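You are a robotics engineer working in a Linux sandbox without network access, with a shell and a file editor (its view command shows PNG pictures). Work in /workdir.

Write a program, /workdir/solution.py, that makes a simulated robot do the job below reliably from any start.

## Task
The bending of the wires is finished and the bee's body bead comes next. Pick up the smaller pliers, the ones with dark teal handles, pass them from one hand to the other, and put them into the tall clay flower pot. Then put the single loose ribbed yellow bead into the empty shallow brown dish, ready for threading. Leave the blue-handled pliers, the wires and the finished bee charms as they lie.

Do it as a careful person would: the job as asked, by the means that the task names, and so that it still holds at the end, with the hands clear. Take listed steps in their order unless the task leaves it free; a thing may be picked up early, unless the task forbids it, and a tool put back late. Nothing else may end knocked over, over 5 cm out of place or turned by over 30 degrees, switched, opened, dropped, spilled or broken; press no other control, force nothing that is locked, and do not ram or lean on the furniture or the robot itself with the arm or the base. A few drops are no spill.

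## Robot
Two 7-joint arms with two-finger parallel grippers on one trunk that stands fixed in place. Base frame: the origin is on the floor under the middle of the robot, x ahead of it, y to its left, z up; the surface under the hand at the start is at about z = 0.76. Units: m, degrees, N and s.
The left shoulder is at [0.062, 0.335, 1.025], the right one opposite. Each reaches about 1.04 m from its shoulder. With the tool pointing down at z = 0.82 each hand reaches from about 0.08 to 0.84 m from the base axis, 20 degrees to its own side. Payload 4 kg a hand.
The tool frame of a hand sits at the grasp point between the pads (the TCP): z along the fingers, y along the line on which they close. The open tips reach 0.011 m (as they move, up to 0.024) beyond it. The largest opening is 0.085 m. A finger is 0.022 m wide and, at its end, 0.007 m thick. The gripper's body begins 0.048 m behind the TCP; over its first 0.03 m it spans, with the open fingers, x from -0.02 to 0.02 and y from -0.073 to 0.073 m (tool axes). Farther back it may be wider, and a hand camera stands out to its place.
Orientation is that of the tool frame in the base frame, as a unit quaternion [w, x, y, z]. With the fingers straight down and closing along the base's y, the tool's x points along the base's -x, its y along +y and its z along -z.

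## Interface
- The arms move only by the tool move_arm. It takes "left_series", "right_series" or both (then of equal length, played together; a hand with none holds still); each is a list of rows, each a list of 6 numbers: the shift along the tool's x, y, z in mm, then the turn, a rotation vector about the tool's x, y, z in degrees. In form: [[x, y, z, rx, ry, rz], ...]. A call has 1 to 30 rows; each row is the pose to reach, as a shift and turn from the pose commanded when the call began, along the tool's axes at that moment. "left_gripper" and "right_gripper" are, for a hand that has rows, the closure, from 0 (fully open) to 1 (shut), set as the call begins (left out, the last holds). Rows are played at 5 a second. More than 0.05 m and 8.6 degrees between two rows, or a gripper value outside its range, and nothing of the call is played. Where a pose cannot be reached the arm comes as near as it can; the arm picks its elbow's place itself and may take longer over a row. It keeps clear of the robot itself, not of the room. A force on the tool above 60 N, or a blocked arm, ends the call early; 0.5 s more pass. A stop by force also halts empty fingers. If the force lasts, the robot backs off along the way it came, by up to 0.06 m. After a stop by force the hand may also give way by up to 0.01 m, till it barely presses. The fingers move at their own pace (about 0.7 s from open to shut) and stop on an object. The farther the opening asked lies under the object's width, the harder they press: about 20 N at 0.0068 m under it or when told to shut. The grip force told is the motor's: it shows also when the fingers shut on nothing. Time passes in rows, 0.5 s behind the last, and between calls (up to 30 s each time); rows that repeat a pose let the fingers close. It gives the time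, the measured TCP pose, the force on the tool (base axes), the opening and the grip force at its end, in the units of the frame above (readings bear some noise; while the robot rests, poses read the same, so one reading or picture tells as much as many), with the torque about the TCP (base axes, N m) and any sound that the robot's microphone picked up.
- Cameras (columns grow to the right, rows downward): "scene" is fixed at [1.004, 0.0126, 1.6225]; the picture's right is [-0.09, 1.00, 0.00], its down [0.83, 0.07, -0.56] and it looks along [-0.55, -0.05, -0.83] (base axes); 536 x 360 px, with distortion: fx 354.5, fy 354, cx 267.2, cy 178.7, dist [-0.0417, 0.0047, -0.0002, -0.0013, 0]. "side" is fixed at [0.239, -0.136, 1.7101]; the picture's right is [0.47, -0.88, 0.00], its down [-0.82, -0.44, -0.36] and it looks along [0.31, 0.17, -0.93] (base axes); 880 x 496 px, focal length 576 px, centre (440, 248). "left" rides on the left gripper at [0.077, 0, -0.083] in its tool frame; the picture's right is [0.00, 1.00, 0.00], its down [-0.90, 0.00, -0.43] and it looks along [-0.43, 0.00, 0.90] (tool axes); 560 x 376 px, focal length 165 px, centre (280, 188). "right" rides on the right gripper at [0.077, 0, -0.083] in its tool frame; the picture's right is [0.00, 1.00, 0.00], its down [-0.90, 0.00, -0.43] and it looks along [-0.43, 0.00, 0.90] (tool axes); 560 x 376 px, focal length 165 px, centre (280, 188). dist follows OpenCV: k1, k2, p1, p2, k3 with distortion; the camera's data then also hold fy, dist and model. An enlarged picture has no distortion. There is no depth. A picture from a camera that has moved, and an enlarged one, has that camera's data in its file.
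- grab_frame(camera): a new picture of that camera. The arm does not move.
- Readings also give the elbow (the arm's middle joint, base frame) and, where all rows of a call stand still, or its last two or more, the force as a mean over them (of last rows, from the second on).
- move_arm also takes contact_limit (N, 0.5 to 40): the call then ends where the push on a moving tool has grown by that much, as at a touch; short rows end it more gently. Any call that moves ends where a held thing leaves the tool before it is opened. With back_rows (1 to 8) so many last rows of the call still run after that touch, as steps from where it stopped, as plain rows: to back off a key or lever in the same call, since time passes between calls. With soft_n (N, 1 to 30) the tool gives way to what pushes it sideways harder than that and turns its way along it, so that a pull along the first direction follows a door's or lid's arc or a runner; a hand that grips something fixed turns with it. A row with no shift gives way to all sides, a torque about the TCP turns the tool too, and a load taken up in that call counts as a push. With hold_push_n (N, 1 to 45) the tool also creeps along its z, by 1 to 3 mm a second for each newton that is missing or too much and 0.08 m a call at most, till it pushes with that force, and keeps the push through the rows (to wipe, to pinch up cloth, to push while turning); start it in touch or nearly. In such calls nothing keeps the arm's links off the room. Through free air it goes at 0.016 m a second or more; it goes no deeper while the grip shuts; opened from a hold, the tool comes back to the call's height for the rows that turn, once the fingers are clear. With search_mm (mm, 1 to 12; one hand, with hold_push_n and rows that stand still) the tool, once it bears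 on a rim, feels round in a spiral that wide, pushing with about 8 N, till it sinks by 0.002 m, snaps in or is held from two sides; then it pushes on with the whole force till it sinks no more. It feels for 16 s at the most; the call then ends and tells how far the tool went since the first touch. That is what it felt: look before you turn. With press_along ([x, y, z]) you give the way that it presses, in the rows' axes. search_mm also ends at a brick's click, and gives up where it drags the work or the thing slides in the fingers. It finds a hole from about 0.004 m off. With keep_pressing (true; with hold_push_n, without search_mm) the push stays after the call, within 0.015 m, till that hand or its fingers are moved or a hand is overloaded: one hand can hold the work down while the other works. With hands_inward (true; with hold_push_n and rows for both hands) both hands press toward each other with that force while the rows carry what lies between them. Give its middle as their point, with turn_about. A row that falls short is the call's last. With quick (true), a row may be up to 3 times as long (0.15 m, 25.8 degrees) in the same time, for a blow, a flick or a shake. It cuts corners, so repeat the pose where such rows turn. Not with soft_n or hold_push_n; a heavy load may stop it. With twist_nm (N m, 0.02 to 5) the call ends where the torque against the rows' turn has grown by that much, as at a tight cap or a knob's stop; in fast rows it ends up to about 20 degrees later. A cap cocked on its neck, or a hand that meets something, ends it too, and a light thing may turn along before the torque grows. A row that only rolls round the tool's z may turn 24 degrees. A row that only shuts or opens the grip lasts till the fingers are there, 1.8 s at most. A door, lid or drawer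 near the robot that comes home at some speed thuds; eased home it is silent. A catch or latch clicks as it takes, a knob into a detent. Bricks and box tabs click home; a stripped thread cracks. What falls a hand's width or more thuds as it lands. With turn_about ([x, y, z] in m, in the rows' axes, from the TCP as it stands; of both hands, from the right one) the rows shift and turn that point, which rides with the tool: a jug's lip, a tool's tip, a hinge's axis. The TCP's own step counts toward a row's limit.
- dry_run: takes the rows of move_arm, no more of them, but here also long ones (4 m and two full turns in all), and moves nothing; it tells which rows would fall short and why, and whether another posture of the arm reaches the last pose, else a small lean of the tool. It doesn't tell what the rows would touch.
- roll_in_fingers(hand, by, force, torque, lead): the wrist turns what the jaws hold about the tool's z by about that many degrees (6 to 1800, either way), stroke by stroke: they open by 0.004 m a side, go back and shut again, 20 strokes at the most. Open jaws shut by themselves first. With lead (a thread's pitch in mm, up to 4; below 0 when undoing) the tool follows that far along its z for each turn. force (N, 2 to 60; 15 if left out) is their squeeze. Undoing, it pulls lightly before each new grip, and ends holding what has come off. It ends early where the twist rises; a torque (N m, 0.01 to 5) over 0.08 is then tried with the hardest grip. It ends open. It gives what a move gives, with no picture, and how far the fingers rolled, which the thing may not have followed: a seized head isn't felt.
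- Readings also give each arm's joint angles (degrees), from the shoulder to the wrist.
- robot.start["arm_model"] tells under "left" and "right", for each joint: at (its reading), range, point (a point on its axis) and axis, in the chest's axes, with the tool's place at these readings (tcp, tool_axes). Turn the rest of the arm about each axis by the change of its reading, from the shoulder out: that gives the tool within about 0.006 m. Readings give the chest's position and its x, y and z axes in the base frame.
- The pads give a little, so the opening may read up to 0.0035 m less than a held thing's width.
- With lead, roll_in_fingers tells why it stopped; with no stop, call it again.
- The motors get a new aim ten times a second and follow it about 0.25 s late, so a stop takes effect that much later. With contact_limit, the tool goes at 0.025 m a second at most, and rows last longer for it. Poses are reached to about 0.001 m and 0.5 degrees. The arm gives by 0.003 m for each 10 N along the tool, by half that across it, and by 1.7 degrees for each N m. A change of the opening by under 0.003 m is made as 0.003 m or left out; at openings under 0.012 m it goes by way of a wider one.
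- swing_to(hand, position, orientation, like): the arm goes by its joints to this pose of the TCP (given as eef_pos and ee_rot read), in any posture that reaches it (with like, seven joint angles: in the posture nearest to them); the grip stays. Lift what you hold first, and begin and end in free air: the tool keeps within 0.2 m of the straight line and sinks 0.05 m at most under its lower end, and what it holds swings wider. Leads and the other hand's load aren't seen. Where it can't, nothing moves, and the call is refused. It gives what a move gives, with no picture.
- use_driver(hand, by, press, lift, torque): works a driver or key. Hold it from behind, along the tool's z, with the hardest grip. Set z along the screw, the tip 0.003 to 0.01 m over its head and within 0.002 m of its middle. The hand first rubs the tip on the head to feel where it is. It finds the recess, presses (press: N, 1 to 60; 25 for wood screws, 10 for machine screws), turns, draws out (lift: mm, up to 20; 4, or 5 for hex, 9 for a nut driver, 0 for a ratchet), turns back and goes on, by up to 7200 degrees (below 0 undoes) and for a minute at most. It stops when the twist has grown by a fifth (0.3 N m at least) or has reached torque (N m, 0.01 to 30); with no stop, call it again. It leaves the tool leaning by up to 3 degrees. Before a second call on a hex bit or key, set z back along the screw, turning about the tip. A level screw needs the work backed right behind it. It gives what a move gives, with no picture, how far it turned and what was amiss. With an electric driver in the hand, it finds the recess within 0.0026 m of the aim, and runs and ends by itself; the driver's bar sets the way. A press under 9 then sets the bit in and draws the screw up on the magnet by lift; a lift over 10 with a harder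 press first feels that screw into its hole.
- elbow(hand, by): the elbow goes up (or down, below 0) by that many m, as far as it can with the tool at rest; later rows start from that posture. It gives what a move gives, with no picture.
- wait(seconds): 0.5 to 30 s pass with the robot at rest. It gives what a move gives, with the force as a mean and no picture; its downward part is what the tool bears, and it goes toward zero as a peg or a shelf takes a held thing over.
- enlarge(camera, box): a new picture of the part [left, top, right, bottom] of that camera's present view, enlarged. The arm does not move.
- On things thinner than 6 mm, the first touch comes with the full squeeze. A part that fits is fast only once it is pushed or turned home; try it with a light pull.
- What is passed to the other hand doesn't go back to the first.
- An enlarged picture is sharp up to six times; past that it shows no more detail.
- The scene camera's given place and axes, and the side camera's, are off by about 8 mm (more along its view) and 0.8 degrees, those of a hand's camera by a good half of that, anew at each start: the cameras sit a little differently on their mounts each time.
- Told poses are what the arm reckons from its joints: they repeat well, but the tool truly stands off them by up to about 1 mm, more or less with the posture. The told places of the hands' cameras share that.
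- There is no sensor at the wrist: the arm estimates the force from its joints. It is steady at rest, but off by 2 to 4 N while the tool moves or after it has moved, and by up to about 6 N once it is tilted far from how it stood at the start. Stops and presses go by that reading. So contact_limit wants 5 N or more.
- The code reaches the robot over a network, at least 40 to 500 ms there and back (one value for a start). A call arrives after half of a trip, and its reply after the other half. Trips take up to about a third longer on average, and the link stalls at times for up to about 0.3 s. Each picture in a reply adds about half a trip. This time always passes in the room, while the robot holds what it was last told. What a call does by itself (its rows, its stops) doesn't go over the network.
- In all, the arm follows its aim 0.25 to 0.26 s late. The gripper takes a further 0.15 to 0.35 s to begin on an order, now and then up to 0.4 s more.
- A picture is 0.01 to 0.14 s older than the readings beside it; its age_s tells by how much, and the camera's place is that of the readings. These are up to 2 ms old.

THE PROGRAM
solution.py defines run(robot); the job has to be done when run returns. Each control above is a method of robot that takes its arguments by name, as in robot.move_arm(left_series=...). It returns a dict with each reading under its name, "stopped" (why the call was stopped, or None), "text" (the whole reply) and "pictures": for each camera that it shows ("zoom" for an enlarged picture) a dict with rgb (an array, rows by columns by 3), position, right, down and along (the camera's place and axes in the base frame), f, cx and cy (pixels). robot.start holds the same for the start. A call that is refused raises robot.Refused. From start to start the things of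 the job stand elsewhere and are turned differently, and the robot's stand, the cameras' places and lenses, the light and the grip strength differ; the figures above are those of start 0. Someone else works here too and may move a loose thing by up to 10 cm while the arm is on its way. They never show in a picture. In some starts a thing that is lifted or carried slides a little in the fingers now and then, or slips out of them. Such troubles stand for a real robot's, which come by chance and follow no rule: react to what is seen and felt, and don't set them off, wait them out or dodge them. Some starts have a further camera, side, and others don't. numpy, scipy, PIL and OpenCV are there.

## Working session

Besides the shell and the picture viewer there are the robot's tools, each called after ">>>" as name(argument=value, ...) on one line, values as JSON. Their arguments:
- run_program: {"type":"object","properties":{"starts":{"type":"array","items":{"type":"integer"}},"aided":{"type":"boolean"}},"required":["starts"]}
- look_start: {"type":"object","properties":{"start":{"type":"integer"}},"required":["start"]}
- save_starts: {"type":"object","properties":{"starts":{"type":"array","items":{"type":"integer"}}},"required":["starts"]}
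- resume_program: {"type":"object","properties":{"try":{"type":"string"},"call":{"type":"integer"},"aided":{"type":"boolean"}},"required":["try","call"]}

Start 0 reads:
t: 0.0
left_eef_pos: [0.3483, 0.1417, 1.1752]
left_ee_rot: [0.0, 0.001, 1.0, 0.0]
left_contact_force: [0.0, 0.0, 0.0]
left_moment: [0.0, 0.0, 0.0]
left_opening: 0.0853
left_finger_force: 0.1
left_joint angles: [27.5, 4.6, -6.1, 78.1, 0.5, 97.3, 146.6]
left_elbow: [0.0921, 0.32, 1.4439]
right_eef_pos: [0.3892, -0.2449, 1.1422]
right_ee_rot: [0.0, 0.0, 1.0, 0.0]
right_contact_force: [0.0, 0.0, 0.0]
right_moment: [0.0, 0.0, 0.0]
right_opening: 0.0853
right_finger_force: 0.2
right_joint angles: [-47.0, 25.2, -94.1, 83.7, 25.4, 97.4, 136.0]
right_elbow: [0.1689, -0.4649, 1.4081]
chest position: [-0.0002, 0.0001, 1.0248]
chest axes: [[1.0, -0.0002, 0.0], [0.0002, 1.0, 0.0], [0.0, 0.0, 1.0]]
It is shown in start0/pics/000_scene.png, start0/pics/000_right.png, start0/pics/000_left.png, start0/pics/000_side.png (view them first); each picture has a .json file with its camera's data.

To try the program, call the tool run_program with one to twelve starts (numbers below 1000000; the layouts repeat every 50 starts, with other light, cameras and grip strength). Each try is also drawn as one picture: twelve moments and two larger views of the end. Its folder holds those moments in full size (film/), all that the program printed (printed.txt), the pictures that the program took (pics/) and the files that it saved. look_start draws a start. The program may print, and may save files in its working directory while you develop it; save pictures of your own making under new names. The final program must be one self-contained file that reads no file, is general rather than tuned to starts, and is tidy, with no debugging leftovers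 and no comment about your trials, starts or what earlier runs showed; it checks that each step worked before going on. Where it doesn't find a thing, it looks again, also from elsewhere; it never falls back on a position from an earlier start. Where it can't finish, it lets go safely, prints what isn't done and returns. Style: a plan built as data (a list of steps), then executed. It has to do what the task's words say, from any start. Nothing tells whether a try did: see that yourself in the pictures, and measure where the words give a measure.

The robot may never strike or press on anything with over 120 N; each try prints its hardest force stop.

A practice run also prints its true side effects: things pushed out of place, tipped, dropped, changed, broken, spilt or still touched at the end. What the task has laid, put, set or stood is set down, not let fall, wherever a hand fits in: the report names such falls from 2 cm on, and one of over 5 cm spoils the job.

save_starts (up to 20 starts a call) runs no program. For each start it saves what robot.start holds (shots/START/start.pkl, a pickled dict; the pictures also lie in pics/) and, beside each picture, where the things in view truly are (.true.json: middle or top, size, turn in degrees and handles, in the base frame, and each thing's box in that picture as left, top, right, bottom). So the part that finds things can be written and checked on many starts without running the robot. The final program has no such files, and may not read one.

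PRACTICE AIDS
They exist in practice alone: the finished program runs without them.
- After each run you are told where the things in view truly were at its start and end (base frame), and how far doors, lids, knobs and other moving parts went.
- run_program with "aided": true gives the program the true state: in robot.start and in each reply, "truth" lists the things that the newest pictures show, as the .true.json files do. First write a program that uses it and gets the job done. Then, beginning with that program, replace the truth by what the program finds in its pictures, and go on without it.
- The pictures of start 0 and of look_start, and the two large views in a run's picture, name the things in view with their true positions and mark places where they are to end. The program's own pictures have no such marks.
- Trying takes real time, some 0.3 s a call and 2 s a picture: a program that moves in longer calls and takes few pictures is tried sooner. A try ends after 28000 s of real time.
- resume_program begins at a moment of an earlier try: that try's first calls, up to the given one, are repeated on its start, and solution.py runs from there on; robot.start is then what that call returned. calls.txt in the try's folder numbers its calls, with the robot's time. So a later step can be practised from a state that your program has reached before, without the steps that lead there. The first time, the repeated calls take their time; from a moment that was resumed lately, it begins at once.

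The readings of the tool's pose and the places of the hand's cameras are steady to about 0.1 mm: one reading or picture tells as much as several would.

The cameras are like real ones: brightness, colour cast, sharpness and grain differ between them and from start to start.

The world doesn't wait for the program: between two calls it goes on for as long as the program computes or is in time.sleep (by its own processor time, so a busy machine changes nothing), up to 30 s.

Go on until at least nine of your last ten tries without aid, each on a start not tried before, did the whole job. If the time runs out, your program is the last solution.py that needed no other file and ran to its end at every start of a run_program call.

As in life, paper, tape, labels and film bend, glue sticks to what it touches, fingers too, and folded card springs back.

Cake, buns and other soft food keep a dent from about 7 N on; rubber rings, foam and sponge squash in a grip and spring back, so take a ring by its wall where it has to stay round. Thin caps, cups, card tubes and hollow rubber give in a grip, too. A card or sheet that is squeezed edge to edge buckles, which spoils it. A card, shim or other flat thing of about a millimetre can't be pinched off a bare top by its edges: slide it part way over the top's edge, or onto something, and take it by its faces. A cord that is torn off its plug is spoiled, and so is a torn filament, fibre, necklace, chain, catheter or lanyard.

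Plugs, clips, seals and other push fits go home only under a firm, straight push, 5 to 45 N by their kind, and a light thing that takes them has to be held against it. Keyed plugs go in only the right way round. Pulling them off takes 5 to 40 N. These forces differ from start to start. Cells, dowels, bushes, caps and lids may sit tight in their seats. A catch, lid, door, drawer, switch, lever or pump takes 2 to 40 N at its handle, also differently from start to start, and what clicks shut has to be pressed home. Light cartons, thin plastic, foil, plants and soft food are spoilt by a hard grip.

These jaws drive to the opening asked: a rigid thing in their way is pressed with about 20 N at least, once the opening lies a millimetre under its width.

```bash
cd /workdir; ls -laR . | head -50; cat start0/pics/*.json; nproc; free -g; python3 -c "import cv2, scipy, numpy; print(cv2.__version__, scipy.__version__, numpy.__version__)"; pip list 2>/dev/null
```

```text
.:
total 16
drwxr-xr-x  4 agent agent 4096 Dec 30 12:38 .
drwxr-xr-x 22 root  root  4096 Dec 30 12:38 ..
drwxr-xr-x  2 agent agent 4096 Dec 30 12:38 pics
drwxr-xr-x  3 agent agent 4096 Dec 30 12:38 start0

./pics:
total 8
drwxr-xr-x 2 agent agent 4096 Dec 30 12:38 .
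drwxr-xr-x 4 agent agent 4096 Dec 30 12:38 ..

./start0:
total 12
drwxr-xr-x 3 agent agent 4096 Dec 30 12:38 .
drwxr-xr-x 4 agent agent 4096 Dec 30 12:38 ..
drwxr-xr-x 2 agent agent 4096 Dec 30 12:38 pics

./start0/pics:
total 1788
drwxr-xr-x 2 agent agent   4096 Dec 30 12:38 .
drwxr-xr-x 3 agent agent   4096 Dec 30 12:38 ..
-rw-r--r-- 1 agent agent    197 Jan  1  1970 000_left.json
-rw-r--r-- 1 agent agent 352970 Jan  1  1970 000_left.png
-rw-r--r-- 1 agent agent    196 Jan  1  1970 000_right.json
-rw-r--r-- 1 agent agent 314190 Jan  1  1970 000_right.png
-rw-r--r-- 1 agent agent    277 Jan  1  1970 000_scene.json
-rw-r--r-- 1 agent agent 288791 Jan  1  1970 000_scene.png
-rw-r--r-- 1 agent agent    197 Jan  1  1970 000_side.json
-rw-r--r-- 1 agent agent 840638 Jan  1  1970 000_side.png
{"position": [0.2715, 0.1423, 1.2585], "right": [0.0022, 1.0, -0.0009], "down": [0.9025, -0.0016, 0.4306], "along": [0.4306, -0.0018, -0.9025], "f": 164.6, "cx": 280.0, "cy": 188.0, "age_s": 0.032}{"position": [0.3119, -0.2453, 1.2255], "right": [0.0021, 1.0, -0.0005], "down": [0.9023, -0.0016, 0.431], "along": [0.431, -0.0013, -0.9023], "f": 164.6, "cx": 280.0, "cy": 188.0, "age_s": 0.025}{"position": [1.004, 0.0126, 1.6225], "right": [-0.0859, 0.9963, 0.0], "down": [0.8285, 0.0714, -0.5554], "along": [-0.5533, -0.0477, -0.8316], "f": 354.5, "cx": 267.2, "cy": 178.7, "fy": 354.0, "dist": [-0.0417, 0.0047, -0.0002, -0.0013, 0], "model": "radial", "age_s": 0.047}{"position": [0.239, -0.136, 1.7101], "right": [0.4716, -0.8818, 0.0], "down": [-0.8238, -0.4406, -0.3566], "along": [0.3145, 0.1682, -0.9343], "f": 576.5, "cx": 440.0, "cy": 248.0, "age_s": 0.034}2
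               total        used        free      shared  buff/cache   available
Mem:               3           0           3           0           0           3
Swap:              0           0           0
4.12.0 1.16.1 2.3.5
```

View /workdir/start0/pics/000_scene.png

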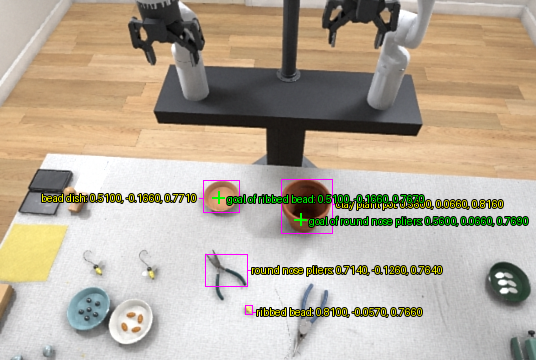

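View /workdir/start0/pics/000_side.png

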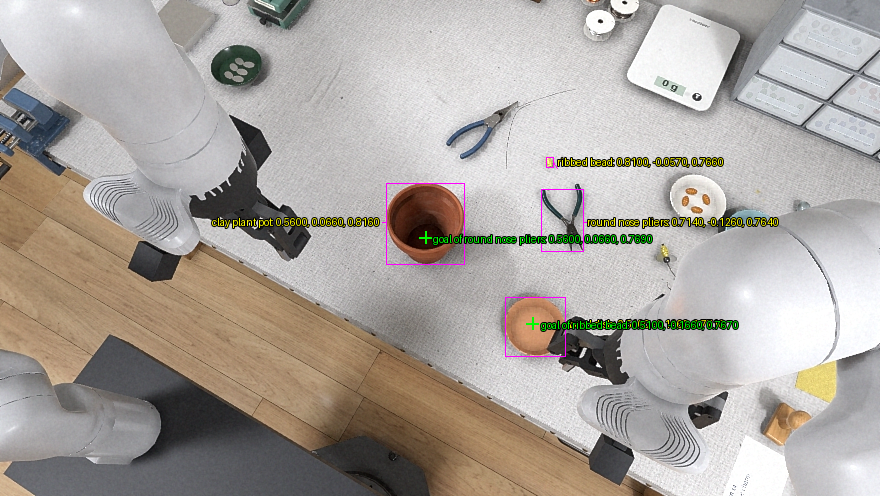

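View /workdir/start0/pics/000_left.png

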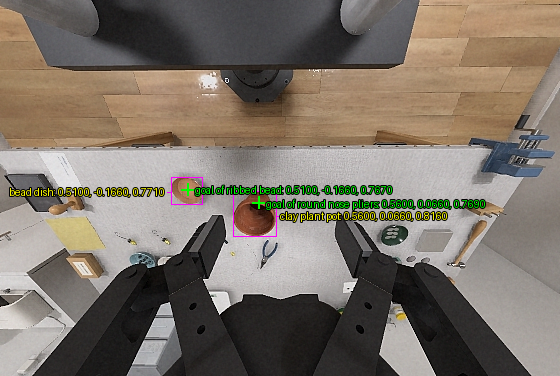

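View /workdir/start0/pics/000_right.png

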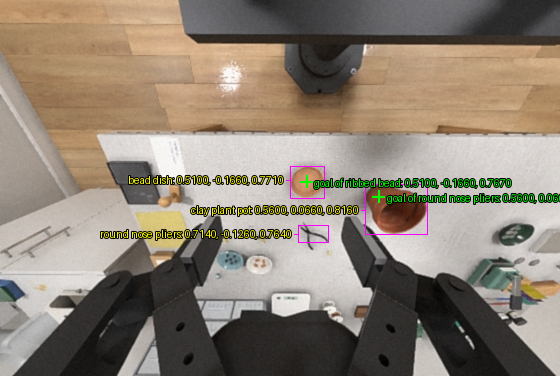

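>>> save_starts(starts=[0,1,2,3,4,5,6,7,8,9,10,11,12,13,14,15,16,17,18,19])

```text
shots/0: start.pkl, pics/000_scene.true.json, pics/000_right.true.json, pics/000_left.true.json, pics/000_side.true.json
shots/1: start.pkl, pics/000_scene.true.json, pics/000_right.true.json, pics/000_left.true.json, pics/000_side.true.json
shots/2: start.pkl, pics/000_scene.true.json, pics/000_right.true.json, pics/000_left.true.json, pics/000_side.true.json
shots/3: start.pkl, pics/000_scene.true.json, pics/000_right.true.json, pics/000_left.true.json, pics/000_side.true.json
shots/4: start.pkl, pics/000_scene.true.json, pics/000_right.true.json, pics/000_left.true.json, pics/000_side.true.json
shots/5: start.pkl, pics/000_scene.true.json, pics/000_right.true.json, pics/000_left.true.json, pics/000_side.true.json
shots/6: start.pkl, pics/000_scene.true.json, pics/000_right.true.json, pics/000_left.true.json, pics/000_side.true.json
shots/7: start.pkl, pics/000_scene.true.json, pics/000_right.true.json, pics/000_left.true.json, pics/000_side.true.json
shots/8: start.pkl, pics/000_scene.true.json, pics/000_right.true.json, pics/000_left.true.json, pics/000_side.true.json
shots/9: start.pkl, pics/000_scene.true.json, pics/000_right.true.json, pics/000_left.true.json, pics/000_side.true.json
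shots/10: start.pkl, pics/000_scene.true.json, pics/000_right.true.json, pics/000_left.true.json, pics/000_side.true.json
shots/11: start.pkl, pics/000_scene.true.json, pics/000_right.true.json, pics/000_left.true.json, pics/000_side.true.json
shots/12: start.pkl, pics/000_scene.true.json, pics/000_right.true.json, pics/000_left.true.json, pics/000_side.true.json
shots/13: start.pkl, pics/000_scene.true.json, pics/000_right.true.json, pics/000_left.true.json, pics/000_side.true.json
shots/14: start.pkl, pics/000_scene.true.json, pics/000_right.true.json, pics/000_left.true.json, pics/000_side.true.json
shots/15: start.pkl, pics/000_scene.true.json, pics/000_right.true.json, pics/000_left.true.json, pics/000_side.true.json
shots/16: start.pkl, pics/000_scene.true.json, pics/000_right.true.json, pics/000_left.true.json, pics/000_side.true.json
shots/17: start.pkl, pics/000_scene.true.json, pics/000_right.true.json, pics/000_left.true.json, pics/000_side.true.json
shots/18: start.pkl, pics/000_scene.true.json, pics/000_right.true.json, pics/000_left.true.json, pics/000_side.true.json
shots/19: start.pkl, pics/000_scene.true.json, pics/000_right.true.json, pics/000_left.true.json, pics/000_side.true.json
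```

```bash
cd /workdir; ls shots shots/0 shots/0/pics; cat shots/0/pics/000_scene.true.json; python3 -c "
import pickle
d=pickle.load(open('shots/0/start.pkl','rb'))
for k,v in d.items():
    if k=='pictures':
        for c,p in v.items(): print(c,{a:(b if a!='rgb' else b.shape) for a,b in p.items()})
    else: print(k,repr(v))
"
```

```text
shots:
0
1
10
11
12
13
14
15
16
17
18
19
2
3
4
5
6
7
8
9

shots/0:
pics
start.pkl

shots/0/pics:
000_left.json
000_left.png
000_left.true.json
000_right.json
000_right.png
000_right.true.json
000_scene.json
000_scene.png
000_scene.true.json
000_side.json
000_side.png
000_side.true.json
{"time_s": 0.0, "things": [{"name": "round nose pliers", "centre": [0.714, -0.126, 0.764], "size": [0.134, 0.032, 0.01], "yaw": -131.0, "tilt": 1, "foot_top_z": [0.759, 0.77], "handles": [[0.745, -0.103, 0.765]], "box": [205, 254, 247, 286]}, {"name": "clay plant pot", "centre": [0.56, 0.066, 0.816], "size": [0.124, 0.124, 0.112], "yaw": 176.0, "tilt": 0, "foot_top_z": [0.76, 0.872], "box": [281, 179, 332, 233]}, {"name": "ribbed bead", "centre": [0.81, -0.057, 0.766], "size": [0.02, 0.011, 0.011], "yaw": -143.0, "tilt": 0, "foot_top_z": [0.76, 0.771], "box": [245, 305, 252, 314]}, {"name": "bead dish", "centre": [0.51, -0.166, 0.771], "size": [0.1, 0.1, 0.021], "yaw": 108.0, "tilt": 0, "foot_top_z": [0.76, 0.781], "box": [203, 180, 239, 212]}]}stopped None
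text 't: 0.0\nleft_eef_pos: [0.3483, 0.1417, 1.1752]\nleft_ee_rot: [0.0, 0.001, 1.0, 0.0]\nleft_contact_force: [0.0, 0.0, 0.0]\nleft_moment: [0.0, 0.0, 0.0]\nleft_opening: 0.0853\nleft_finger_force: 0.1\nleft_joint angles: [27.5, 4.6, -6.1, 78.1, 0.5, 97.3, 146.6]\nleft_elbow: [0.0921, 0.32, 1.4439]\nright_eef_pos: [0.3892, -0.2449, 1.1422]\nright_ee_rot: [0.0, 0.0, 1.0, 0.0]\nright_contact_force: [0.0, 0.0, 0.0]\nright_moment: [0.0, 0.0, 0.0]\nright_opening: 0.0853\nright_finger_force: 0.2\nright_joint angles: [-47.0, 25.2, -94.1, 83.7, 25.4, 97.4, 136.0]\nright_elbow: [0.1689, -0.4649, 1.4081]\nchest position: [-0.0002, 0.0001, 1.0248]\nchest axes: [[1.0, -0.0002, 0.0], [0.0002, 1.0, 0.0], [0.0, 0.0, 1.0]]'
t 0.0
left_eef_pos [0.3483, 0.1417, 1.1752]
left_ee_rot [0.0, 0.001, 1.0, 0.0]
left_contact_force [0.0, 0.0, 0.0]
left_moment [0.0, 0.0, 0.0]
left_opening 0.0853
left_finger_force 0.1
left_joint angles [27.5, 4.6, -6.1, 78.1, 0.5, 97.3, 146.6]
left_elbow [0.0921, 0.32, 1.4439]
right_eef_pos [0.3892, -0.2449, 1.1422]
right_ee_rot [0.0, 0.0, 1.0, 0.0]
right_contact_force [0.0, 0.0, 0.0]
right_moment [0.0, 0.0, 0.0]
right_opening 0.0853
right_finger_force 0.2
right_joint angles [-47.0, 25.2, -94.1, 83.7, 25.4, 97.4, 136.0]
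right_elbow [0.1689, -0.4649, 1.4081]
chest position [-0.0002, 0.0001, 1.0248]
chest axes [[1.0, -0.0002, 0.0], [0.0002, 1.0, 0.0], [0.0, 0.0, 1.0]]
scene {'position': array([1.004 , 0.0126, 1.6225]), 'right': array([-0.0859,  0.9963,  0.    ]), 'down': array([ 0.8285,  0.0714, -0.5554]), 'along': array([-0.5533, -0.0477, -0.8316]), 'f': 354.5, 'cx': 267.2, 'cy': 178.7, 'fy': 354.0, 'dist': array([-0.0417,  0.0047, -0.0002, -0.0013,  0.    ]), 'model': 'radial', 'age_s': 0.047, 'rgb': (360, 536, 3)}
right {'position': array([ 0.3119, -0.2453,  1.2255]), 'right': array([ 2.1e-03,  1.0e+00, -5.0e-04]), 'down': array([ 0.9023, -0.0016,  0.431 ]), 'along': array([ 0.431 , -0.0013, -0.9023]), 'f': 164.6, 'cx': 280.0, 'cy': 188.0, 'age_s': 0.025, 'rgb': (376, 560, 3)}
left {'position': array([0.2715, 0.1423, 1.2585]), 'right': array([ 2.2e-03,  1.0e+00, -9.0e-04]), 'down': array([ 0.9025, -0.0016,  0.4306]), 'along': array([ 0.4306, -0.0018, -0.9025]), 'f': 164.6, 'cx': 280.0, 'cy': 188.0, 'age_s': 0.032, 'rgb': (376, 560, 3)}
side {'position': array([ 0.239 , -0.136 ,  1.7101]), 'right': array([ 0.4716, -0.8818,  0.    ]), 'down': array([-0.8238, -0.4406, -0.3566]), 'along': array([ 0.3145,  0.1682, -0.9343]), 'f': 576.5, 'cx': 440.0, 'cy': 248.0, 'age_s': 0.034, 'rgb': (496, 880, 3)}
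arm_model {'left': {'at': [27.48, 4.6, -6.07, 78.08, 0.48, 97.34, 146.58], 'range': [[-175.0, 175.0], [-126.0, 126.0], [-175.0, 175.0], [2.0, 145.0], [-175.0, 175.0], [-117.0, 117.0], [-175.0, 175.0]], 'point': [[0.06, 0.33, -0.1284], [0.0625, 0.3348, 0.0], [0.0804, 0.3326, 0.2097], [0.0918, 0.3195, 0.4195], [0.2608, 0.2003, 0.4462], [0.3483, 0.1422, 0.4597], [0.3482, 0.142, 0.2923]], 'axis': [[0.0, 0.0, -1.0], [0.4614, 0.8872, 0.0], [0.0711, -0.037, 0.9968], [0.5523, 0.8336, -0.0085], [0.8274, -0.5468, 0.1279], [0.5514, 0.8343, -0.0002], [0.0, -0.0003, -1.0]], 'slides': [False, False, False, False, False, False, False], 'tcp': [0.3482, 0.1419, 0.1502], 'tool_axes': [[-1.0, 0.0007, 0.0], [0.0007, 1.0, -0.0003], [0.0, -0.0003, -1.0]]}, 'right': {'at': [-47.04, 25.22, -94.08, 83.67, 25.39, 97.43, 136.04], 'range': [[-175.0, 175.0], [-126.0, 126.0], [-175.0, 175.0], [2.0, 145.0], [-175.0, 175.0], [-117.0, 117.0], [-175.0, 175.0]], 'point': [[0.06, -0.33, -0.1284], [0.0561, -0.3337, 0.0], [0.1125, -0.4036, 0.1903], [0.1693, -0.4653, 0.3834], [0.3139, -0.318, 0.4131], [0.3894, -0.245, 0.4269], [0.3893, -0.2449, 0.2594]], 'axis': [[0.0, 0.0, 1.0], [0.7319, 0.6814, 0.0], [-0.2904, 0.3119, -0.9047], [-0.667, 0.612, 0.425], [-0.714, -0.688, -0.1298], [-0.6939, 0.7201, 0.0], [-0.0004, -0.0003, 1.0]], 'slides': [False, False, False, False, False, False, False], 'tcp': [0.3894, -0.2448, 0.1174], 'tool_axes': [[-1.0, 0.0005, -0.0004], [0.0005, 1.0, 0.0003], [0.0004, 0.0003, -1.0]]}}
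```

>>> save_starts(starts=[20,21,22,23,24,25,26,27,28,29,30,31,32,33,34,35,36,37,38,39])

```text
shots/20: start.pkl, pics/000_scene.true.json, pics/000_right.true.json, pics/000_left.true.json, pics/000_side.true.json
shots/21: start.pkl, pics/000_scene.true.json, pics/000_right.true.json, pics/000_left.true.json, pics/000_side.true.json
shots/22: start.pkl, pics/000_scene.true.json, pics/000_right.true.json, pics/000_left.true.json, pics/000_side.true.json
shots/23: start.pkl, pics/000_scene.true.json, pics/000_right.true.json, pics/000_left.true.json, pics/000_side.true.json
shots/24: start.pkl, pics/000_scene.true.json, pics/000_right.true.json, pics/000_left.true.json, pics/000_side.true.json
shots/25: start.pkl, pics/000_scene.true.json, pics/000_right.true.json, pics/000_left.true.json, pics/000_side.true.json
shots/26: start.pkl, pics/000_scene.true.json, pics/000_right.true.json, pics/000_left.true.json, pics/000_side.true.json
shots/27: start.pkl, pics/000_scene.true.json, pics/000_right.true.json, pics/000_left.true.json, pics/000_side.true.json
shots/28: start.pkl, pics/000_scene.true.json, pics/000_right.true.json, pics/000_left.true.json, pics/000_side.true.json
shots/29: start.pkl, pics/000_scene.true.json, pics/000_right.true.json, pics/000_left.true.json, pics/000_side.true.json
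shots/30: start.pkl, pics/000_scene.true.json, pics/000_right.true.json, pics/000_left.true.json, pics/000_side.true.json
shots/31: start.pkl, pics/000_scene.true.json, pics/000_right.true.json, pics/000_left.true.json, pics/000_side.true.json
shots/32: start.pkl, pics/000_scene.true.json, pics/000_right.true.json, pics/000_left.true.json, pics/000_side.true.json
shots/33: start.pkl, pics/000_scene.true.json, pics/000_right.true.json, pics/000_left.true.json, pics/000_side.true.json
shots/34: start.pkl, pics/000_scene.true.json, pics/000_right.true.json, pics/000_left.true.json, pics/000_side.true.json
shots/35: start.pkl, pics/000_scene.true.json, pics/000_right.true.json, pics/000_left.true.json, pics/000_side.true.json
shots/36: start.pkl, pics/000_scene.true.json, pics/000_right.true.json, pics/000_left.true.json, pics/000_side.true.json
shots/37: start.pkl, pics/000_scene.true.json, pics/000_right.true.json, pics/000_left.true.json, pics/000_side.true.json
shots/38: start.pkl, pics/000_scene.true.json, pics/000_right.true.json, pics/000_left.true.json, pics/000_side.true.json
shots/39: start.pkl, pics/000_scene.true.json, pics/000_right.true.json, pics/000_left.true.json, pics/000_side.true.json
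```

```bash
cd /workdir; mkdir -p dev; cat > dev/summ.py <<'E'
import json,glob,pickle,os,sys
import numpy as np
for s in sorted(int(x) for x in os.listdir('shots')):
    th={}
    cams=[]
    for f in glob.glob(f'shots/{s}/pics/*.true.json'):
        c=f.split('_')[-1].split('.')[0]
        for t in json.load(open(f))['things']:
            th.setdefault(t['name'],t); th[t['name']].setdefault('cams',[]).append(c[:2])
    d=pickle.load(open(f'shots/{s}/start.pkl','rb'))
    print(s,list(d['pictures']),d['left_eef_pos'],d['right_eef_pos'],d['chest position'])
    for n in sorted(th):
        t=th[n]; print('    ',n,t['centre'],t['size'],t['yaw'],t['foot_top_z'],t.get('handles',''),t['cams'])
E
python3 dev/summ.py | head -110
```

```text
0 ['scene', 'right', 'left', 'side'] [0.3483, 0.1417, 1.1752] [0.3892, -0.2449, 1.1422] [-0.0002, 0.0001, 1.0248]
     bead dish [0.51, -0.166, 0.771] [0.1, 0.1, 0.021] 108.0 [0.76, 0.781]  ['si', 'sc', 'ri', 'le']
     clay plant pot [0.56, 0.066, 0.816] [0.124, 0.124, 0.112] 176.0 [0.76, 0.872]  ['si', 'sc', 'ri', 'le']
     ribbed bead [0.81, -0.057, 0.766] [0.02, 0.011, 0.011] -143.0 [0.76, 0.771]  ['si', 'sc', 'ri', 'le']
     round nose pliers [0.714, -0.126, 0.764] [0.134, 0.032, 0.01] -131.0 [0.759, 0.77] [[0.745, -0.103, 0.765]] ['si', 'sc', 'ri', 'le']
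1 ['scene', 'right', 'left', 'side'] [0.4503, 0.0929, 1.1271] [0.3843, -0.2524, 1.171] [0.0, -0.0, 1.0248]
     bead dish [0.591, -0.208, 0.771] [0.1, 0.1, 0.021] 179.0 [0.76, 0.781]  ['si', 'sc', 'ri', 'le']
     clay plant pot [0.634, 0.23, 0.816] [0.124, 0.124, 0.112] 28.0 [0.76, 0.872]  ['si', 'sc', 'ri', 'le']
     ribbed bead [0.836, -0.087, 0.766] [0.02, 0.011, 0.011] -178.0 [0.76, 0.771]  ['si', 'sc', 'ri', 'le']
     round nose pliers [0.756, -0.217, 0.764] [0.134, 0.032, 0.01] 168.0 [0.759, 0.77] [[0.791, -0.233, 0.765]] ['si', 'sc', 'ri', 'le']
2 ['scene', 'right', 'left', 'side'] [0.4241, 0.1776, 1.1407] [0.4213, -0.1843, 1.1592] [-0.0001, -0.0002, 1.0248]
     bead dish [0.558, -0.222, 0.771] [0.1, 0.1, 0.021] -110.0 [0.76, 0.781]  ['si', 'sc', 'ri', 'le']
     clay plant pot [0.55, 0.124, 0.816] [0.124, 0.124, 0.112] 7.0 [0.76, 0.872]  ['si', 'sc', 'ri', 'le']
     ribbed bead [0.678, -0.047, 0.766] [0.02, 0.011, 0.011] 56.0 [0.76, 0.771]  ['si', 'sc', 'ri', 'le']
     round nose pliers [0.957, -0.127, 0.764] [0.134, 0.032, 0.01] -162.0 [0.759, 0.77] [[0.995, -0.123, 0.765]] ['si', 'sc', 'ri', 'le']
3 ['scene', 'right', 'left', 'side'] [0.3556, 0.1222, 1.1735] [0.3506, -0.1367, 1.1894] [-0.0, -0.0, 1.0247]
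     bead dish [0.434, -0.225, 0.771] [0.1, 0.1, 0.021] 58.0 [0.76, 0.781]  ['si', 'sc', 'ri', 'le']
     clay plant pot [0.502, 0.149, 0.816] [0.124, 0.124, 0.112] -131.0 [0.76, 0.872]  ['si', 'sc', 'ri', 'le']
     ribbed bead [0.713, 0.108, 0.766] [0.02, 0.011, 0.011] 11.0 [0.76, 0.771]  ['si', 'sc', 'ri', 'le']
     round nose pliers [0.982, -0.203, 0.764] [0.134, 0.032, 0.01] 92.0 [0.759, 0.77] [[0.975, -0.24, 0.765]] ['si', 'sc', 'ri', 'le']
4 ['scene', 'right', 'left', 'side'] [0.368, 0.0811, 1.1635] [0.4194, -0.1871, 1.1056] [0.0001, 0.0002, 1.0247]
     bead dish [0.558, -0.243, 0.771] [0.1, 0.1, 0.021] -68.0 [0.76, 0.781]  ['si', 'sc', 'ri', 'le']
     clay plant pot [0.573, 0.1, 0.816] [0.124, 0.124, 0.112] -6.0 [0.76, 0.872]  ['si', 'sc', 'ri', 'le']
     ribbed bead [0.742, 0.02, 0.766] [0.02, 0.011, 0.011] -41.0 [0.76, 0.771]  ['si', 'sc', 'ri', 'le']
     round nose pliers [0.729, -0.085, 0.764] [0.134, 0.032, 0.01] 86.0 [0.759, 0.77] [[0.718, -0.121, 0.765]] ['si', 'sc', 'ri', 'le']
5 ['scene', 'right', 'left', 'side'] [0.3496, 0.1382, 1.1629] [0.4216, -0.1842, 1.1432] [0.0001, -0.0001, 1.0248]
     bead dish [0.543, 0.06, 0.771] [0.1, 0.1, 0.021] -103.0 [0.76, 0.781]  ['si', 'sc', 'ri', 'le']
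     clay plant pot [0.713, 0.182, 0.816] [0.124, 0.124, 0.112] 38.0 [0.76, 0.872]  ['si', 'sc', 'ri', 'le']
     ribbed bead [0.764, -0.216, 0.766] [0.02, 0.011, 0.011] 101.0 [0.76, 0.771]  ['si', 'sc', 'ri', 'le']
     round nose pliers [0.806, -0.127, 0.764] [0.134, 0.032, 0.01] 159.0 [0.759, 0.77] [[0.837, -0.148, 0.765]] ['si', 'sc', 'ri', 'le']
6 ['scene', 'right', 'left', 'side'] [0.4227, 0.1805, 1.085] [0.3355, -0.1694, 1.1799] [-0.0, 0.0, 1.0248]
     bead dish [0.646, -0.285, 0.771] [0.1, 0.1, 0.021] -146.0 [0.76, 0.781]  ['si', 'sc', 'ri', 'le']
     clay plant pot [0.533, 0.225, 0.816] [0.124, 0.124, 0.112] -103.0 [0.76, 0.872]  ['si', 'sc', 'ri', 'le']
     ribbed bead [0.745, 0.003, 0.766] [0.02, 0.011, 0.011] 103.0 [0.76, 0.771]  ['si', 'sc', 'ri', 'le']
     round nose pliers [0.82, -0.156, 0.764] [0.134, 0.032, 0.01] 146.0 [0.759, 0.77] [[0.846, -0.184, 0.765]] ['si', 'sc', 'ri', 'le']
7 ['scene', 'right', 'left', 'side'] [0.4243, 0.1775, 1.1359] [0.4496, -0.0988, 1.1218] [0.0001, 0.0, 1.0249]
     bead dish [0.268, 0.011, 0.771] [0.1, 0.1, 0.021] -1.0 [0.76, 0.781]  ['si', 'sc', 'ri', 'le']
     bee charm [0.519, -0.327, 0.765] [0.043, 0.012, 0.087] -55.0 [0.753, 0.777]  ['si', 'sc', 'ri', 'le']
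     clay plant pot [0.434, 0.22, 0.816] [0.124, 0.124, 0.112] 100.0 [0.76, 0.872]  ['si', 'sc', 'ri', 'le']Traceback (most recent call last):
  File "/workdir/dev/summ.py", line 13, in <module>
    t=th[n]; print('    ',n,t['centre'],t['size'],t['yaw'],t['foot_top_z'],t.get('handles',''),t['cams'])
                                        ~^^^^^^^^
KeyError: 'size'
```

>>> save_starts(starts=[40,41,42,43,44,45,46,47,48,49])

```text
shots/40: start.pkl, pics/000_scene.true.json, pics/000_right.true.json, pics/000_left.true.json, pics/000_side.true.json
shots/41: start.pkl, pics/000_scene.true.json, pics/000_right.true.json, pics/000_left.true.json, pics/000_side.true.json
shots/42: start.pkl, pics/000_scene.true.json, pics/000_right.true.json, pics/000_left.true.json, pics/000_side.true.json
shots/43: start.pkl, pics/000_scene.true.json, pics/000_right.true.json, pics/000_left.true.json, pics/000_side.true.json
shots/44: start.pkl, pics/000_scene.true.json, pics/000_right.true.json, pics/000_left.true.json, pics/000_side.true.json
shots/45: start.pkl, pics/000_scene.true.json, pics/000_right.true.json, pics/000_left.true.json, pics/000_side.true.json
shots/46: start.pkl, pics/000_scene.true.json, pics/000_right.true.json, pics/000_left.true.json, pics/000_side.true.json
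shots/47: start.pkl, pics/000_scene.true.json, pics/000_right.true.json, pics/000_left.true.json, pics/000_side.true.json
shots/48: start.pkl, pics/000_scene.true.json, pics/000_right.true.json, pics/000_left.true.json, pics/000_side.true.json
shots/49: start.pkl, pics/000_scene.true.json, pics/000_right.true.json, pics/000_left.true.json, pics/000_side.true.json
```

```bash
cd /workdir; cat > dev/summ.py <<'E'
import json,glob,pickle,os,sys
import numpy as np
for s in sorted(int(x) for x in os.listdir('shots')):
    th={}
    for f in glob.glob(f'shots/{s}/pics/*.true.json'):
        c=f.split('_')[-1].split('.')[0]
        for t in json.load(open(f))['things']:
            th.setdefault(t['name'],t); th[t['name']].setdefault('cams',[]).append(c[:2])
    d=pickle.load(open(f'shots/{s}/start.pkl','rb'))
    o=f"{s:2d} {'S' if 'side' in d['pictures'] else '-'} "
    for n,k in (('round nose pliers','pl'),('clay plant pot','pot'),('ribbed bead','bead'),('bead dish','dish')):
        t=th.pop(n,None)
        if t is None: o+=k+' NONE '; continue
        c=t.get('centre') or t.get('top')
        o+=f"{k} {c[0]:.2f},{c[1]:.2f}"+(f",{t.get('yaw')}" if k in('pl','bead') else '')+(f" z{t.get('foot_top_z',[0])[0]}" if k=='pot' else '')+' '
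    print(o,[ (n, t.get('centre')) for n,t in th.items()], np.round(d['pictures']['scene']['position'],2))
E
python3 dev/summ.py; cat shots/7/pics/000_scene.true.json
```

```text
 0 S pl 0.71,-0.13,-131.0 pot 0.56,0.07 z0.76 bead 0.81,-0.06,-143.0 dish 0.51,-0.17  [] [1.   0.01 1.62]
 1 S pl 0.76,-0.22,168.0 pot 0.63,0.23 z0.76 bead 0.84,-0.09,-178.0 dish 0.59,-0.21  [] [0.6  0.66 1.56]
 2 S pl 0.96,-0.13,-162.0 pot 0.55,0.12 z0.76 bead 0.68,-0.05,56.0 dish 0.56,-0.22  [] [ 0.75 -0.71  1.56]
 3 S pl 0.98,-0.20,92.0 pot 0.50,0.15 z0.76 bead 0.71,0.11,11.0 dish 0.43,-0.23  [] [1.07 0.51 1.62]
 4 S pl 0.73,-0.09,86.0 pot 0.57,0.10 z0.76 bead 0.74,0.02,-41.0 dish 0.56,-0.24  [] [1.01 0.09 1.56]
 5 S pl 0.81,-0.13,159.0 pot 0.71,0.18 z0.76 bead 0.76,-0.22,101.0 dish 0.54,0.06  [] [ 1.08 -0.3   1.59]
 6 S pl 0.82,-0.16,146.0 pot 0.53,0.23 z0.76 bead 0.74,0.00,103.0 dish 0.65,-0.28  [] [0.6  0.69 1.49]
 7 S pl 0.80,-0.16,97.0 pot 0.43,0.22 z0.76 bead 0.47,0.11,-146.0 dish 0.27,0.01  [('pliers handle', [0.616, 0.096, 0.765]), ('curved wire', [0.633, 0.03, 0.76]), ('long nose pliers', [0.621, 0.073, 0.765]), ('bee charm', [0.519, -0.327, 0.765])] [0.81 0.66 1.6 ]
 8 S pl 0.73,-0.15,-176.0 pot 0.55,0.28 z0.76 bead 0.87,-0.22,-49.0 dish 0.53,-0.07  [] [ 1.15 -0.18  1.65]
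 9 S pl 0.75,-0.24,-41.0 pot 0.69,0.06 z0.76 bead 0.84,-0.12,-162.0 dish 0.51,-0.18  [] [0.63 0.62 1.43]
10 S pl 0.71,-0.31,-35.0 pot 0.48,0.22 z0.76 bead 0.81,-0.18,0.0 dish 0.64,-0.04  [] [0.76 0.07 1.85]
11 S pl 0.85,-0.15,-175.0 pot 0.68,0.18 z0.76 bead 0.70,-0.18,-141.0 dish 0.54,-0.04  [] [1.03 0.51 1.54]
12 S pl 0.92,-0.12,-18.0 pot 0.57,-0.01 z0.76 bead 0.78,0.02,7.0 dish 0.57,-0.24  [] [0.78 0.48 1.59]
13 S pl 0.79,-0.18,123.0 pot 0.33,0.16 z0.76 bead 0.71,-0.07,-68.0 dish 0.49,-0.19  [('bee charm', [0.569, -0.377, 0.765]), ('amber bead', [0.695, -0.382, 0.77]), ('round bead', [0.677, -0.471, 0.77]), ('rubber stamp', [0.405, -0.622, 0.799])] [0.93 0.89 1.71]
14 S pl 0.86,-0.19,-132.0 pot 0.52,0.10 z0.76 bead 0.65,-0.02,-85.0 dish 0.44,-0.10  [] [0.63 0.71 1.53]
15 S pl 0.70,-0.15,-75.0 pot 0.56,0.11 z0.76 bead 0.74,-0.02,-119.0 dish 0.55,-0.09  [] [ 1.02 -0.25  1.56]
16 S pl 0.93,-0.21,-79.0 pot 0.67,0.23 z0.76 bead 0.75,-0.05,-10.0 dish 0.55,-0.30  [] [0.89 0.66 1.5 ]
17 S pl 0.76,-0.12,-98.0 pot 0.44,0.27 z0.76 bead 0.68,0.00,-143.0 dish 0.47,-0.11  [] [ 0.97 -0.49  1.48]
18 S pl 0.92,-0.17,-7.0 pot 0.54,0.28 z0.76 bead 0.75,-0.08,61.0 dish 0.55,-0.01  [] [ 0.7  -0.62  1.59]
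19 S pl 0.98,-0.29,-56.0 pot 0.56,0.31 z0.76 bead 0.79,-0.12,-33.0 dish 0.58,0.04  [] [0.73 0.88 1.5 ]
20 S pl 0.85,-0.23,-68.0 pot 0.61,0.07 z0.76 bead 0.75,-0.20,26.0 dish 0.55,-0.38  [] [0.9  0.25 1.66]
21 S pl 0.84,-0.18,9.0 pot 0.50,0.28 z0.76 bead 0.66,-0.02,-91.0 dish 0.47,0.10  [('order card', [0.45, -0.618, 0.76]), ('rubber stamp', [0.555, -0.622, 0.799]), ('ink pad', [0.525, -0.735, 0.768])] [0.39 0.7  1.49]
22 S pl 0.73,-0.24,28.0 pot 0.62,0.24 z0.76 bead 0.88,-0.07,99.0 dish 0.61,-0.07  [] [ 0.61 -0.73  1.4 ]
23 S pl 0.86,-0.21,-32.0 pot 0.65,0.17 z0.76 bead 0.87,-0.12,110.0 dish 0.66,-0.02  [] [ 1.08 -0.6   1.46]
24 S pl 0.81,-0.22,169.0 pot 0.68,0.04 z0.76 bead 0.89,-0.09,105.0 dish 0.59,-0.14  [] [ 1.13 -0.47  1.48]
25 S pl 0.73,-0.18,-53.0 pot 0.54,0.23 z0.76 bead 0.71,-0.07,122.0 dish 0.43,-0.19  [] [0.89 0.36 1.71]
26 S pl 0.71,-0.31,-160.0 pot 0.56,0.28 z0.76 bead 0.72,-0.09,-63.0 dish 0.48,-0.01  [] [1.06 0.31 1.68]
27 S pl 0.72,-0.08,-158.0 pot 0.63,0.32 z0.76 bead 0.89,-0.08,35.0 dish 0.53,-0.18  [] [ 1.21 -0.2   1.5 ]
28 S pl 0.94,-0.15,41.0 pot 0.58,0.33 z0.76 bead 0.67,0.05,8.0 dish 0.58,-0.16  [] [0.65 0.91 1.44]
29 S pl 0.81,-0.17,172.0 pot 0.38,0.28 z0.76 bead 0.44,0.01,-51.0 dish 0.38,-0.28  [('pliers handle', [0.616, -0.004, 0.765]), ('long nose pliers', [0.621, -0.027, 0.765]), ('bee charm', [0.519, -0.427, 0.765]), ('curved wire', [0.633, -0.07, 0.76])] [0.71 0.66 1.63]
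30 S pl 0.71,-0.03,-92.0 pot 0.58,-0.07 z0.76 bead 0.85,-0.27,23.0 dish 0.63,-0.27  [('order card', [0.5, -0.618, 0.76])] [ 1.1  -0.2   1.61]
31 S pl 0.70,-0.02,-135.0 pot 0.67,0.29 z0.76 bead 0.79,-0.09,-41.0 dish 0.52,-0.11  [] [1.06 0.55 1.44]
32 S pl 0.97,-0.22,177.0 pot 0.61,0.23 z0.76 bead 0.74,-0.06,-162.0 dish 0.50,-0.22  [] [ 0.63 -1.08  1.69]
33 S pl 1.00,-0.24,78.0 pot 0.47,0.25 z0.76 bead 0.65,-0.07,126.0 dish 0.56,-0.09  [('order card', [0.45, -0.668, 0.76]), ('rubber stamp', [0.555, -0.672, 0.799])] [1.06 0.48 1.69]
34 S pl 0.93,-0.20,-119.0 pot 0.53,0.36 z0.76 bead 0.81,-0.25,174.0 dish 0.64,-0.10  [] [0.91 0.81 1.56]
35 S pl 0.95,-0.21,-77.0 pot 0.50,0.11 z0.76 bead 0.69,-0.01,26.0 dish 0.60,-0.09  [] [0.94 0.79 1.89]
36 S pl 0.86,-0.12,120.0 pot 0.73,0.36 z0.76 bead 0.77,-0.23,177.0 dish 0.54,-0.28  [] [1.26 0.58 1.23]
37 S pl 0.82,-0.04,-5.0 pot 0.67,0.34 z0.76 bead 0.81,0.16,-44.0 dish 0.51,-0.20  [('order card', [0.5, -0.568, 0.76])] [1.02 0.54 1.66]
38 S pl 0.83,-0.27,73.0 pot 0.55,0.09 z0.76 bead 0.83,-0.12,33.0 dish 0.63,-0.36  [] [ 1.01 -0.76  1.41]
39 S pl 0.79,-0.28,-55.0 pot 0.67,0.29 z0.76 bead 0.73,0.03,-177.0 dish 0.57,-0.20  [] [0.88 0.65 1.58]
40 S pl 0.94,-0.22,180.0 pot 0.69,0.30 z0.76 bead 0.84,-0.09,10.0 dish 0.66,-0.10  [] [1.22 0.28 1.72]
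41 S pl 0.75,-0.08,13.0 pot 0.67,0.20 z0.76 bead 0.69,-0.18,162.0 dish 0.64,0.07  [] [ 0.78 -0.42  1.59]
42 S pl 0.98,-0.16,-6.0 pot 0.61,0.14 z0.76 bead 0.77,-0.06,75.0 dish 0.59,-0.16  [] [ 0.71 -0.55  1.69]
43 S pl 0.75,-0.11,-104.0 pot 0.66,0.15 z0.76 bead 0.86,-0.18,-53.0 dish 0.53,-0.07  [] [0.99 0.62 1.45]
44 S pl 0.84,-0.24,78.0 pot 0.34,0.19 z0.76 bead 0.57,-0.14,-46.0 dish 0.38,-0.23  [('long nose pliers', [0.671, 0.023, 0.765]), ('pliers handle', [0.666, 0.046, 0.765]), ('curved wire', [0.683, -0.02, 0.76])] [ 0.63 -0.78  1.57]
45 S pl 0.86,-0.16,-85.0 pot 0.46,0.16 z0.76 bead 0.75,-0.19,-124.0 dish 0.49,-0.04  [] [ 0.92 -0.58  1.56]
46 S pl 0.85,-0.14,63.0 pot 0.42,0.17 z0.76 bead 0.59,-0.09,-47.0 dish 0.37,-0.03  [('bee charm', [0.619, -0.327, 0.765])] [ 0.84 -0.67  1.52]
47 S pl 0.78,-0.03,73.0 pot 0.70,0.28 z0.76 bead 0.77,-0.22,-172.0 dish 0.60,0.03  [] [1.17 0.04 1.6 ]
48 S pl 0.73,-0.19,39.0 pot 0.57,0.35 z0.76 bead 0.77,0.11,37.0 dish 0.54,-0.11  [('order card', [0.45, -0.618, 0.76])] [1.14 0.28 1.72]
49 S pl 0.90,-0.25,139.0 pot 0.61,0.12 z0.76 bead 0.85,-0.13,54.0 dish 0.54,-0.16  [] [0.75 0.64 1.56]
{"time_s": 0.0, "things": [{"name": "round nose pliers", "centre": [0.802, -0.157, 0.764], "size": [0.134, 0.032, 0.01], "yaw": 97.0, "tilt": 1, "foot_top_z": [0.759, 0.77], "handles": [[0.798, -0.195, 0.765]], "box": [96, 227, 125, 261]}, {"name": "clay plant pot", "centre": [0.434, 0.22, 0.816], "size": [0.124, 0.124, 0.112], "yaw": 100.0, "tilt": 0, "foot_top_z": [0.76, 0.872], "box": [302, 248, 367, 323]}, {"name": "ribbed bead", "centre": [0.468, 0.108, 0.766], "size": [0.02, 0.011, 0.011], "yaw": -146.0, "tilt": 0, "foot_top_z": [0.76, 0.771], "box": [285, 268, 292, 276]}, {"name": "bead dish", "centre": [0.268, 0.011, 0.771], "size": [0.1, 0.1, 0.021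], "yaw": -1.0, "tilt": 0, "foot_top_z": [0.76, 0.781], "box": [320, 198, 360, 228]}, {"name": "pliers handle", "centre": [0.616, 0.096, 0.765], "moves": "turns", "axis": [-0.02, 0.01, -1.0], "pivot": [0.646, 0.073, 0.765], "now": 0.0, "shut_open": [0.0, 34.0], "box": [178, 286, 260, 300]}, {"name": "curved wire", "centre": [0.633, 0.03, 0.76], "corners": [[0.713, 0.029, 0.76], [0.701, 0.038, 0.76], [0.553, 0.001, 0.76], [0.553, 0.001, 0.76]], "top_z": 0.76, "box": [171, 256, 233, 290]}, {"name": "long nose pliers", "centre": [0.621, 0.073, 0.765], "size": [0.17, 0.038, 0.012], "yaw": -20.0, "tilt": 1, "foot_top_z": [0.758, 0.773], "handles": [[0.58, 0.097, 0.766]], "box": [178, 276, 257, 297]}, {"name": "bee charm", "centre": [0.519, -0.327, 0.765], "size": [0.043, 0.012, 0.087], "yaw": -55.0, "tilt": 91, "foot_top_z": [0.753, 0.777], "box": [187, 160, 207, 178]}]}
```

```bash
cd /workdir; cat > dev/mont.py <<'E'
import sys,pickle,numpy as np,cv2
def mont(ims,cols,w=None):
    h=max(i.shape[0] for i in ims); W=max(i.shape[1] for i in ims)
    rows=(len(ims)+cols-1)//cols
    M=np.zeros((rows*h,cols*W,3),np.uint8)
    for k,i in enumerate(ims):
        M[(k//cols)*h:(k//cols)*h+i.shape[0],(k%cols)*W:(k%cols)*W+i.shape[1]]=i
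    return M
if __name__=='__main__':
    cam=sys.argv[1]; cols=int(sys.argv[2]); out=sys.argv[3]
    ims=[]
    for s in sys.argv[4:]:
        d=pickle.load(open(f'shots/{s}/start.pkl','rb'))
        i=d['pictures'][cam]['rgb'][:,:,::-1].copy()
        cv2.putText(i,s,(5,20),0,0.7,(0,0,255),2); ims.append(i)
    cv2.imwrite(out,mont(ims,cols))
E
python3 dev/mont.py scene 3 /tmp/a.png 1 2 3 7 13 19 29 32 36; python3 dev/mont.py side 2 /tmp/b.png 2 7 19 44
python3 - <<'E'
import pickle,numpy as np
for s in range(0,50,4):
    d=pickle.load(open(f'/workdir/shots/{s}/start.pkl','rb'))
    print(s,[(c,p['rgb'].shape[:2],p['f']) for c,p in d['pictures'].items()], d['pictures']['side']['position'])
E
```

```text
0 [('scene', (360, 536), 354.5), ('right', (376, 560), 164.6), ('left', (376, 560), 164.6), ('side', (496, 880), 576.5)] [ 0.239  -0.136   1.7101]
4 [('scene', (360, 536), 387.6), ('right', (376, 560), 164.6), ('left', (376, 560), 164.6), ('side', (496, 880), 681.4)] [ 0.5032 -0.1518  1.7467]
8 [('scene', (360, 536), 323.3), ('right', (376, 560), 164.6), ('left', (376, 560), 164.6), ('side', (496, 880), 651.4)] [0.5761 0.2619 1.8728]
12 [('scene', (360, 536), 460.9), ('right', (376, 560), 164.6), ('left', (376, 560), 164.6), ('side', (496, 880), 681.4)] [ 0.9007 -0.4634  2.0861]
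16 [('scene', (360, 536), 410.6), ('right', (376, 560), 164.6), ('left', (376, 560), 164.6), ('side', (496, 880), 413.1)] [ 0.7963 -0.2216  1.8471]
20 [('scene', (360, 536), 460.9), ('right', (376, 560), 164.6), ('left', (376, 560), 164.6), ('side', (496, 880), 465.0)] [ 0.5332 -0.1966  1.8236]
24 [('scene', (360, 536), 329.6), ('right', (376, 560), 164.6), ('left', (376, 560), 164.6), ('side', (496, 880), 681.4)] [0.6514 0.0227 1.7995]
28 [('scene', (360, 536), 460.9), ('right', (376, 560), 164.6), ('left', (376, 560), 164.6), ('side', (496, 880), 442.4)] [ 0.8712 -0.039   1.8854]
32 [('scene', (360, 536), 460.9), ('right', (376, 560), 164.6), ('left', (376, 560), 164.6), ('side', (496, 880), 681.4)] [0.7215 0.0932 1.9297]
36 [('scene', (360, 536), 459.2), ('right', (376, 560), 164.6), ('left', (376, 560), 164.6), ('side', (496, 880), 442.9)] [0.7006 0.2572 1.8357]
40 [('scene', (360, 536), 409.6), ('right', (376, 560), 164.6), ('left', (376, 560), 164.6), ('side', (496, 880), 606.0)] [0.6643 0.1645 1.92  ]
44 [('scene', (360, 536), 460.2), ('right', (376, 560), 164.6), ('left', (376, 560), 164.6), ('side', (496, 880), 378.3)] [0.206  0.0977 1.899 ]
48 [('scene', (360, 536), 375.2), ('right', (376, 560), 164.6), ('left', (376, 560), 164.6), ('side', (496, 880), 591.6)] [ 0.8493 -0.3215  1.9094]
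```

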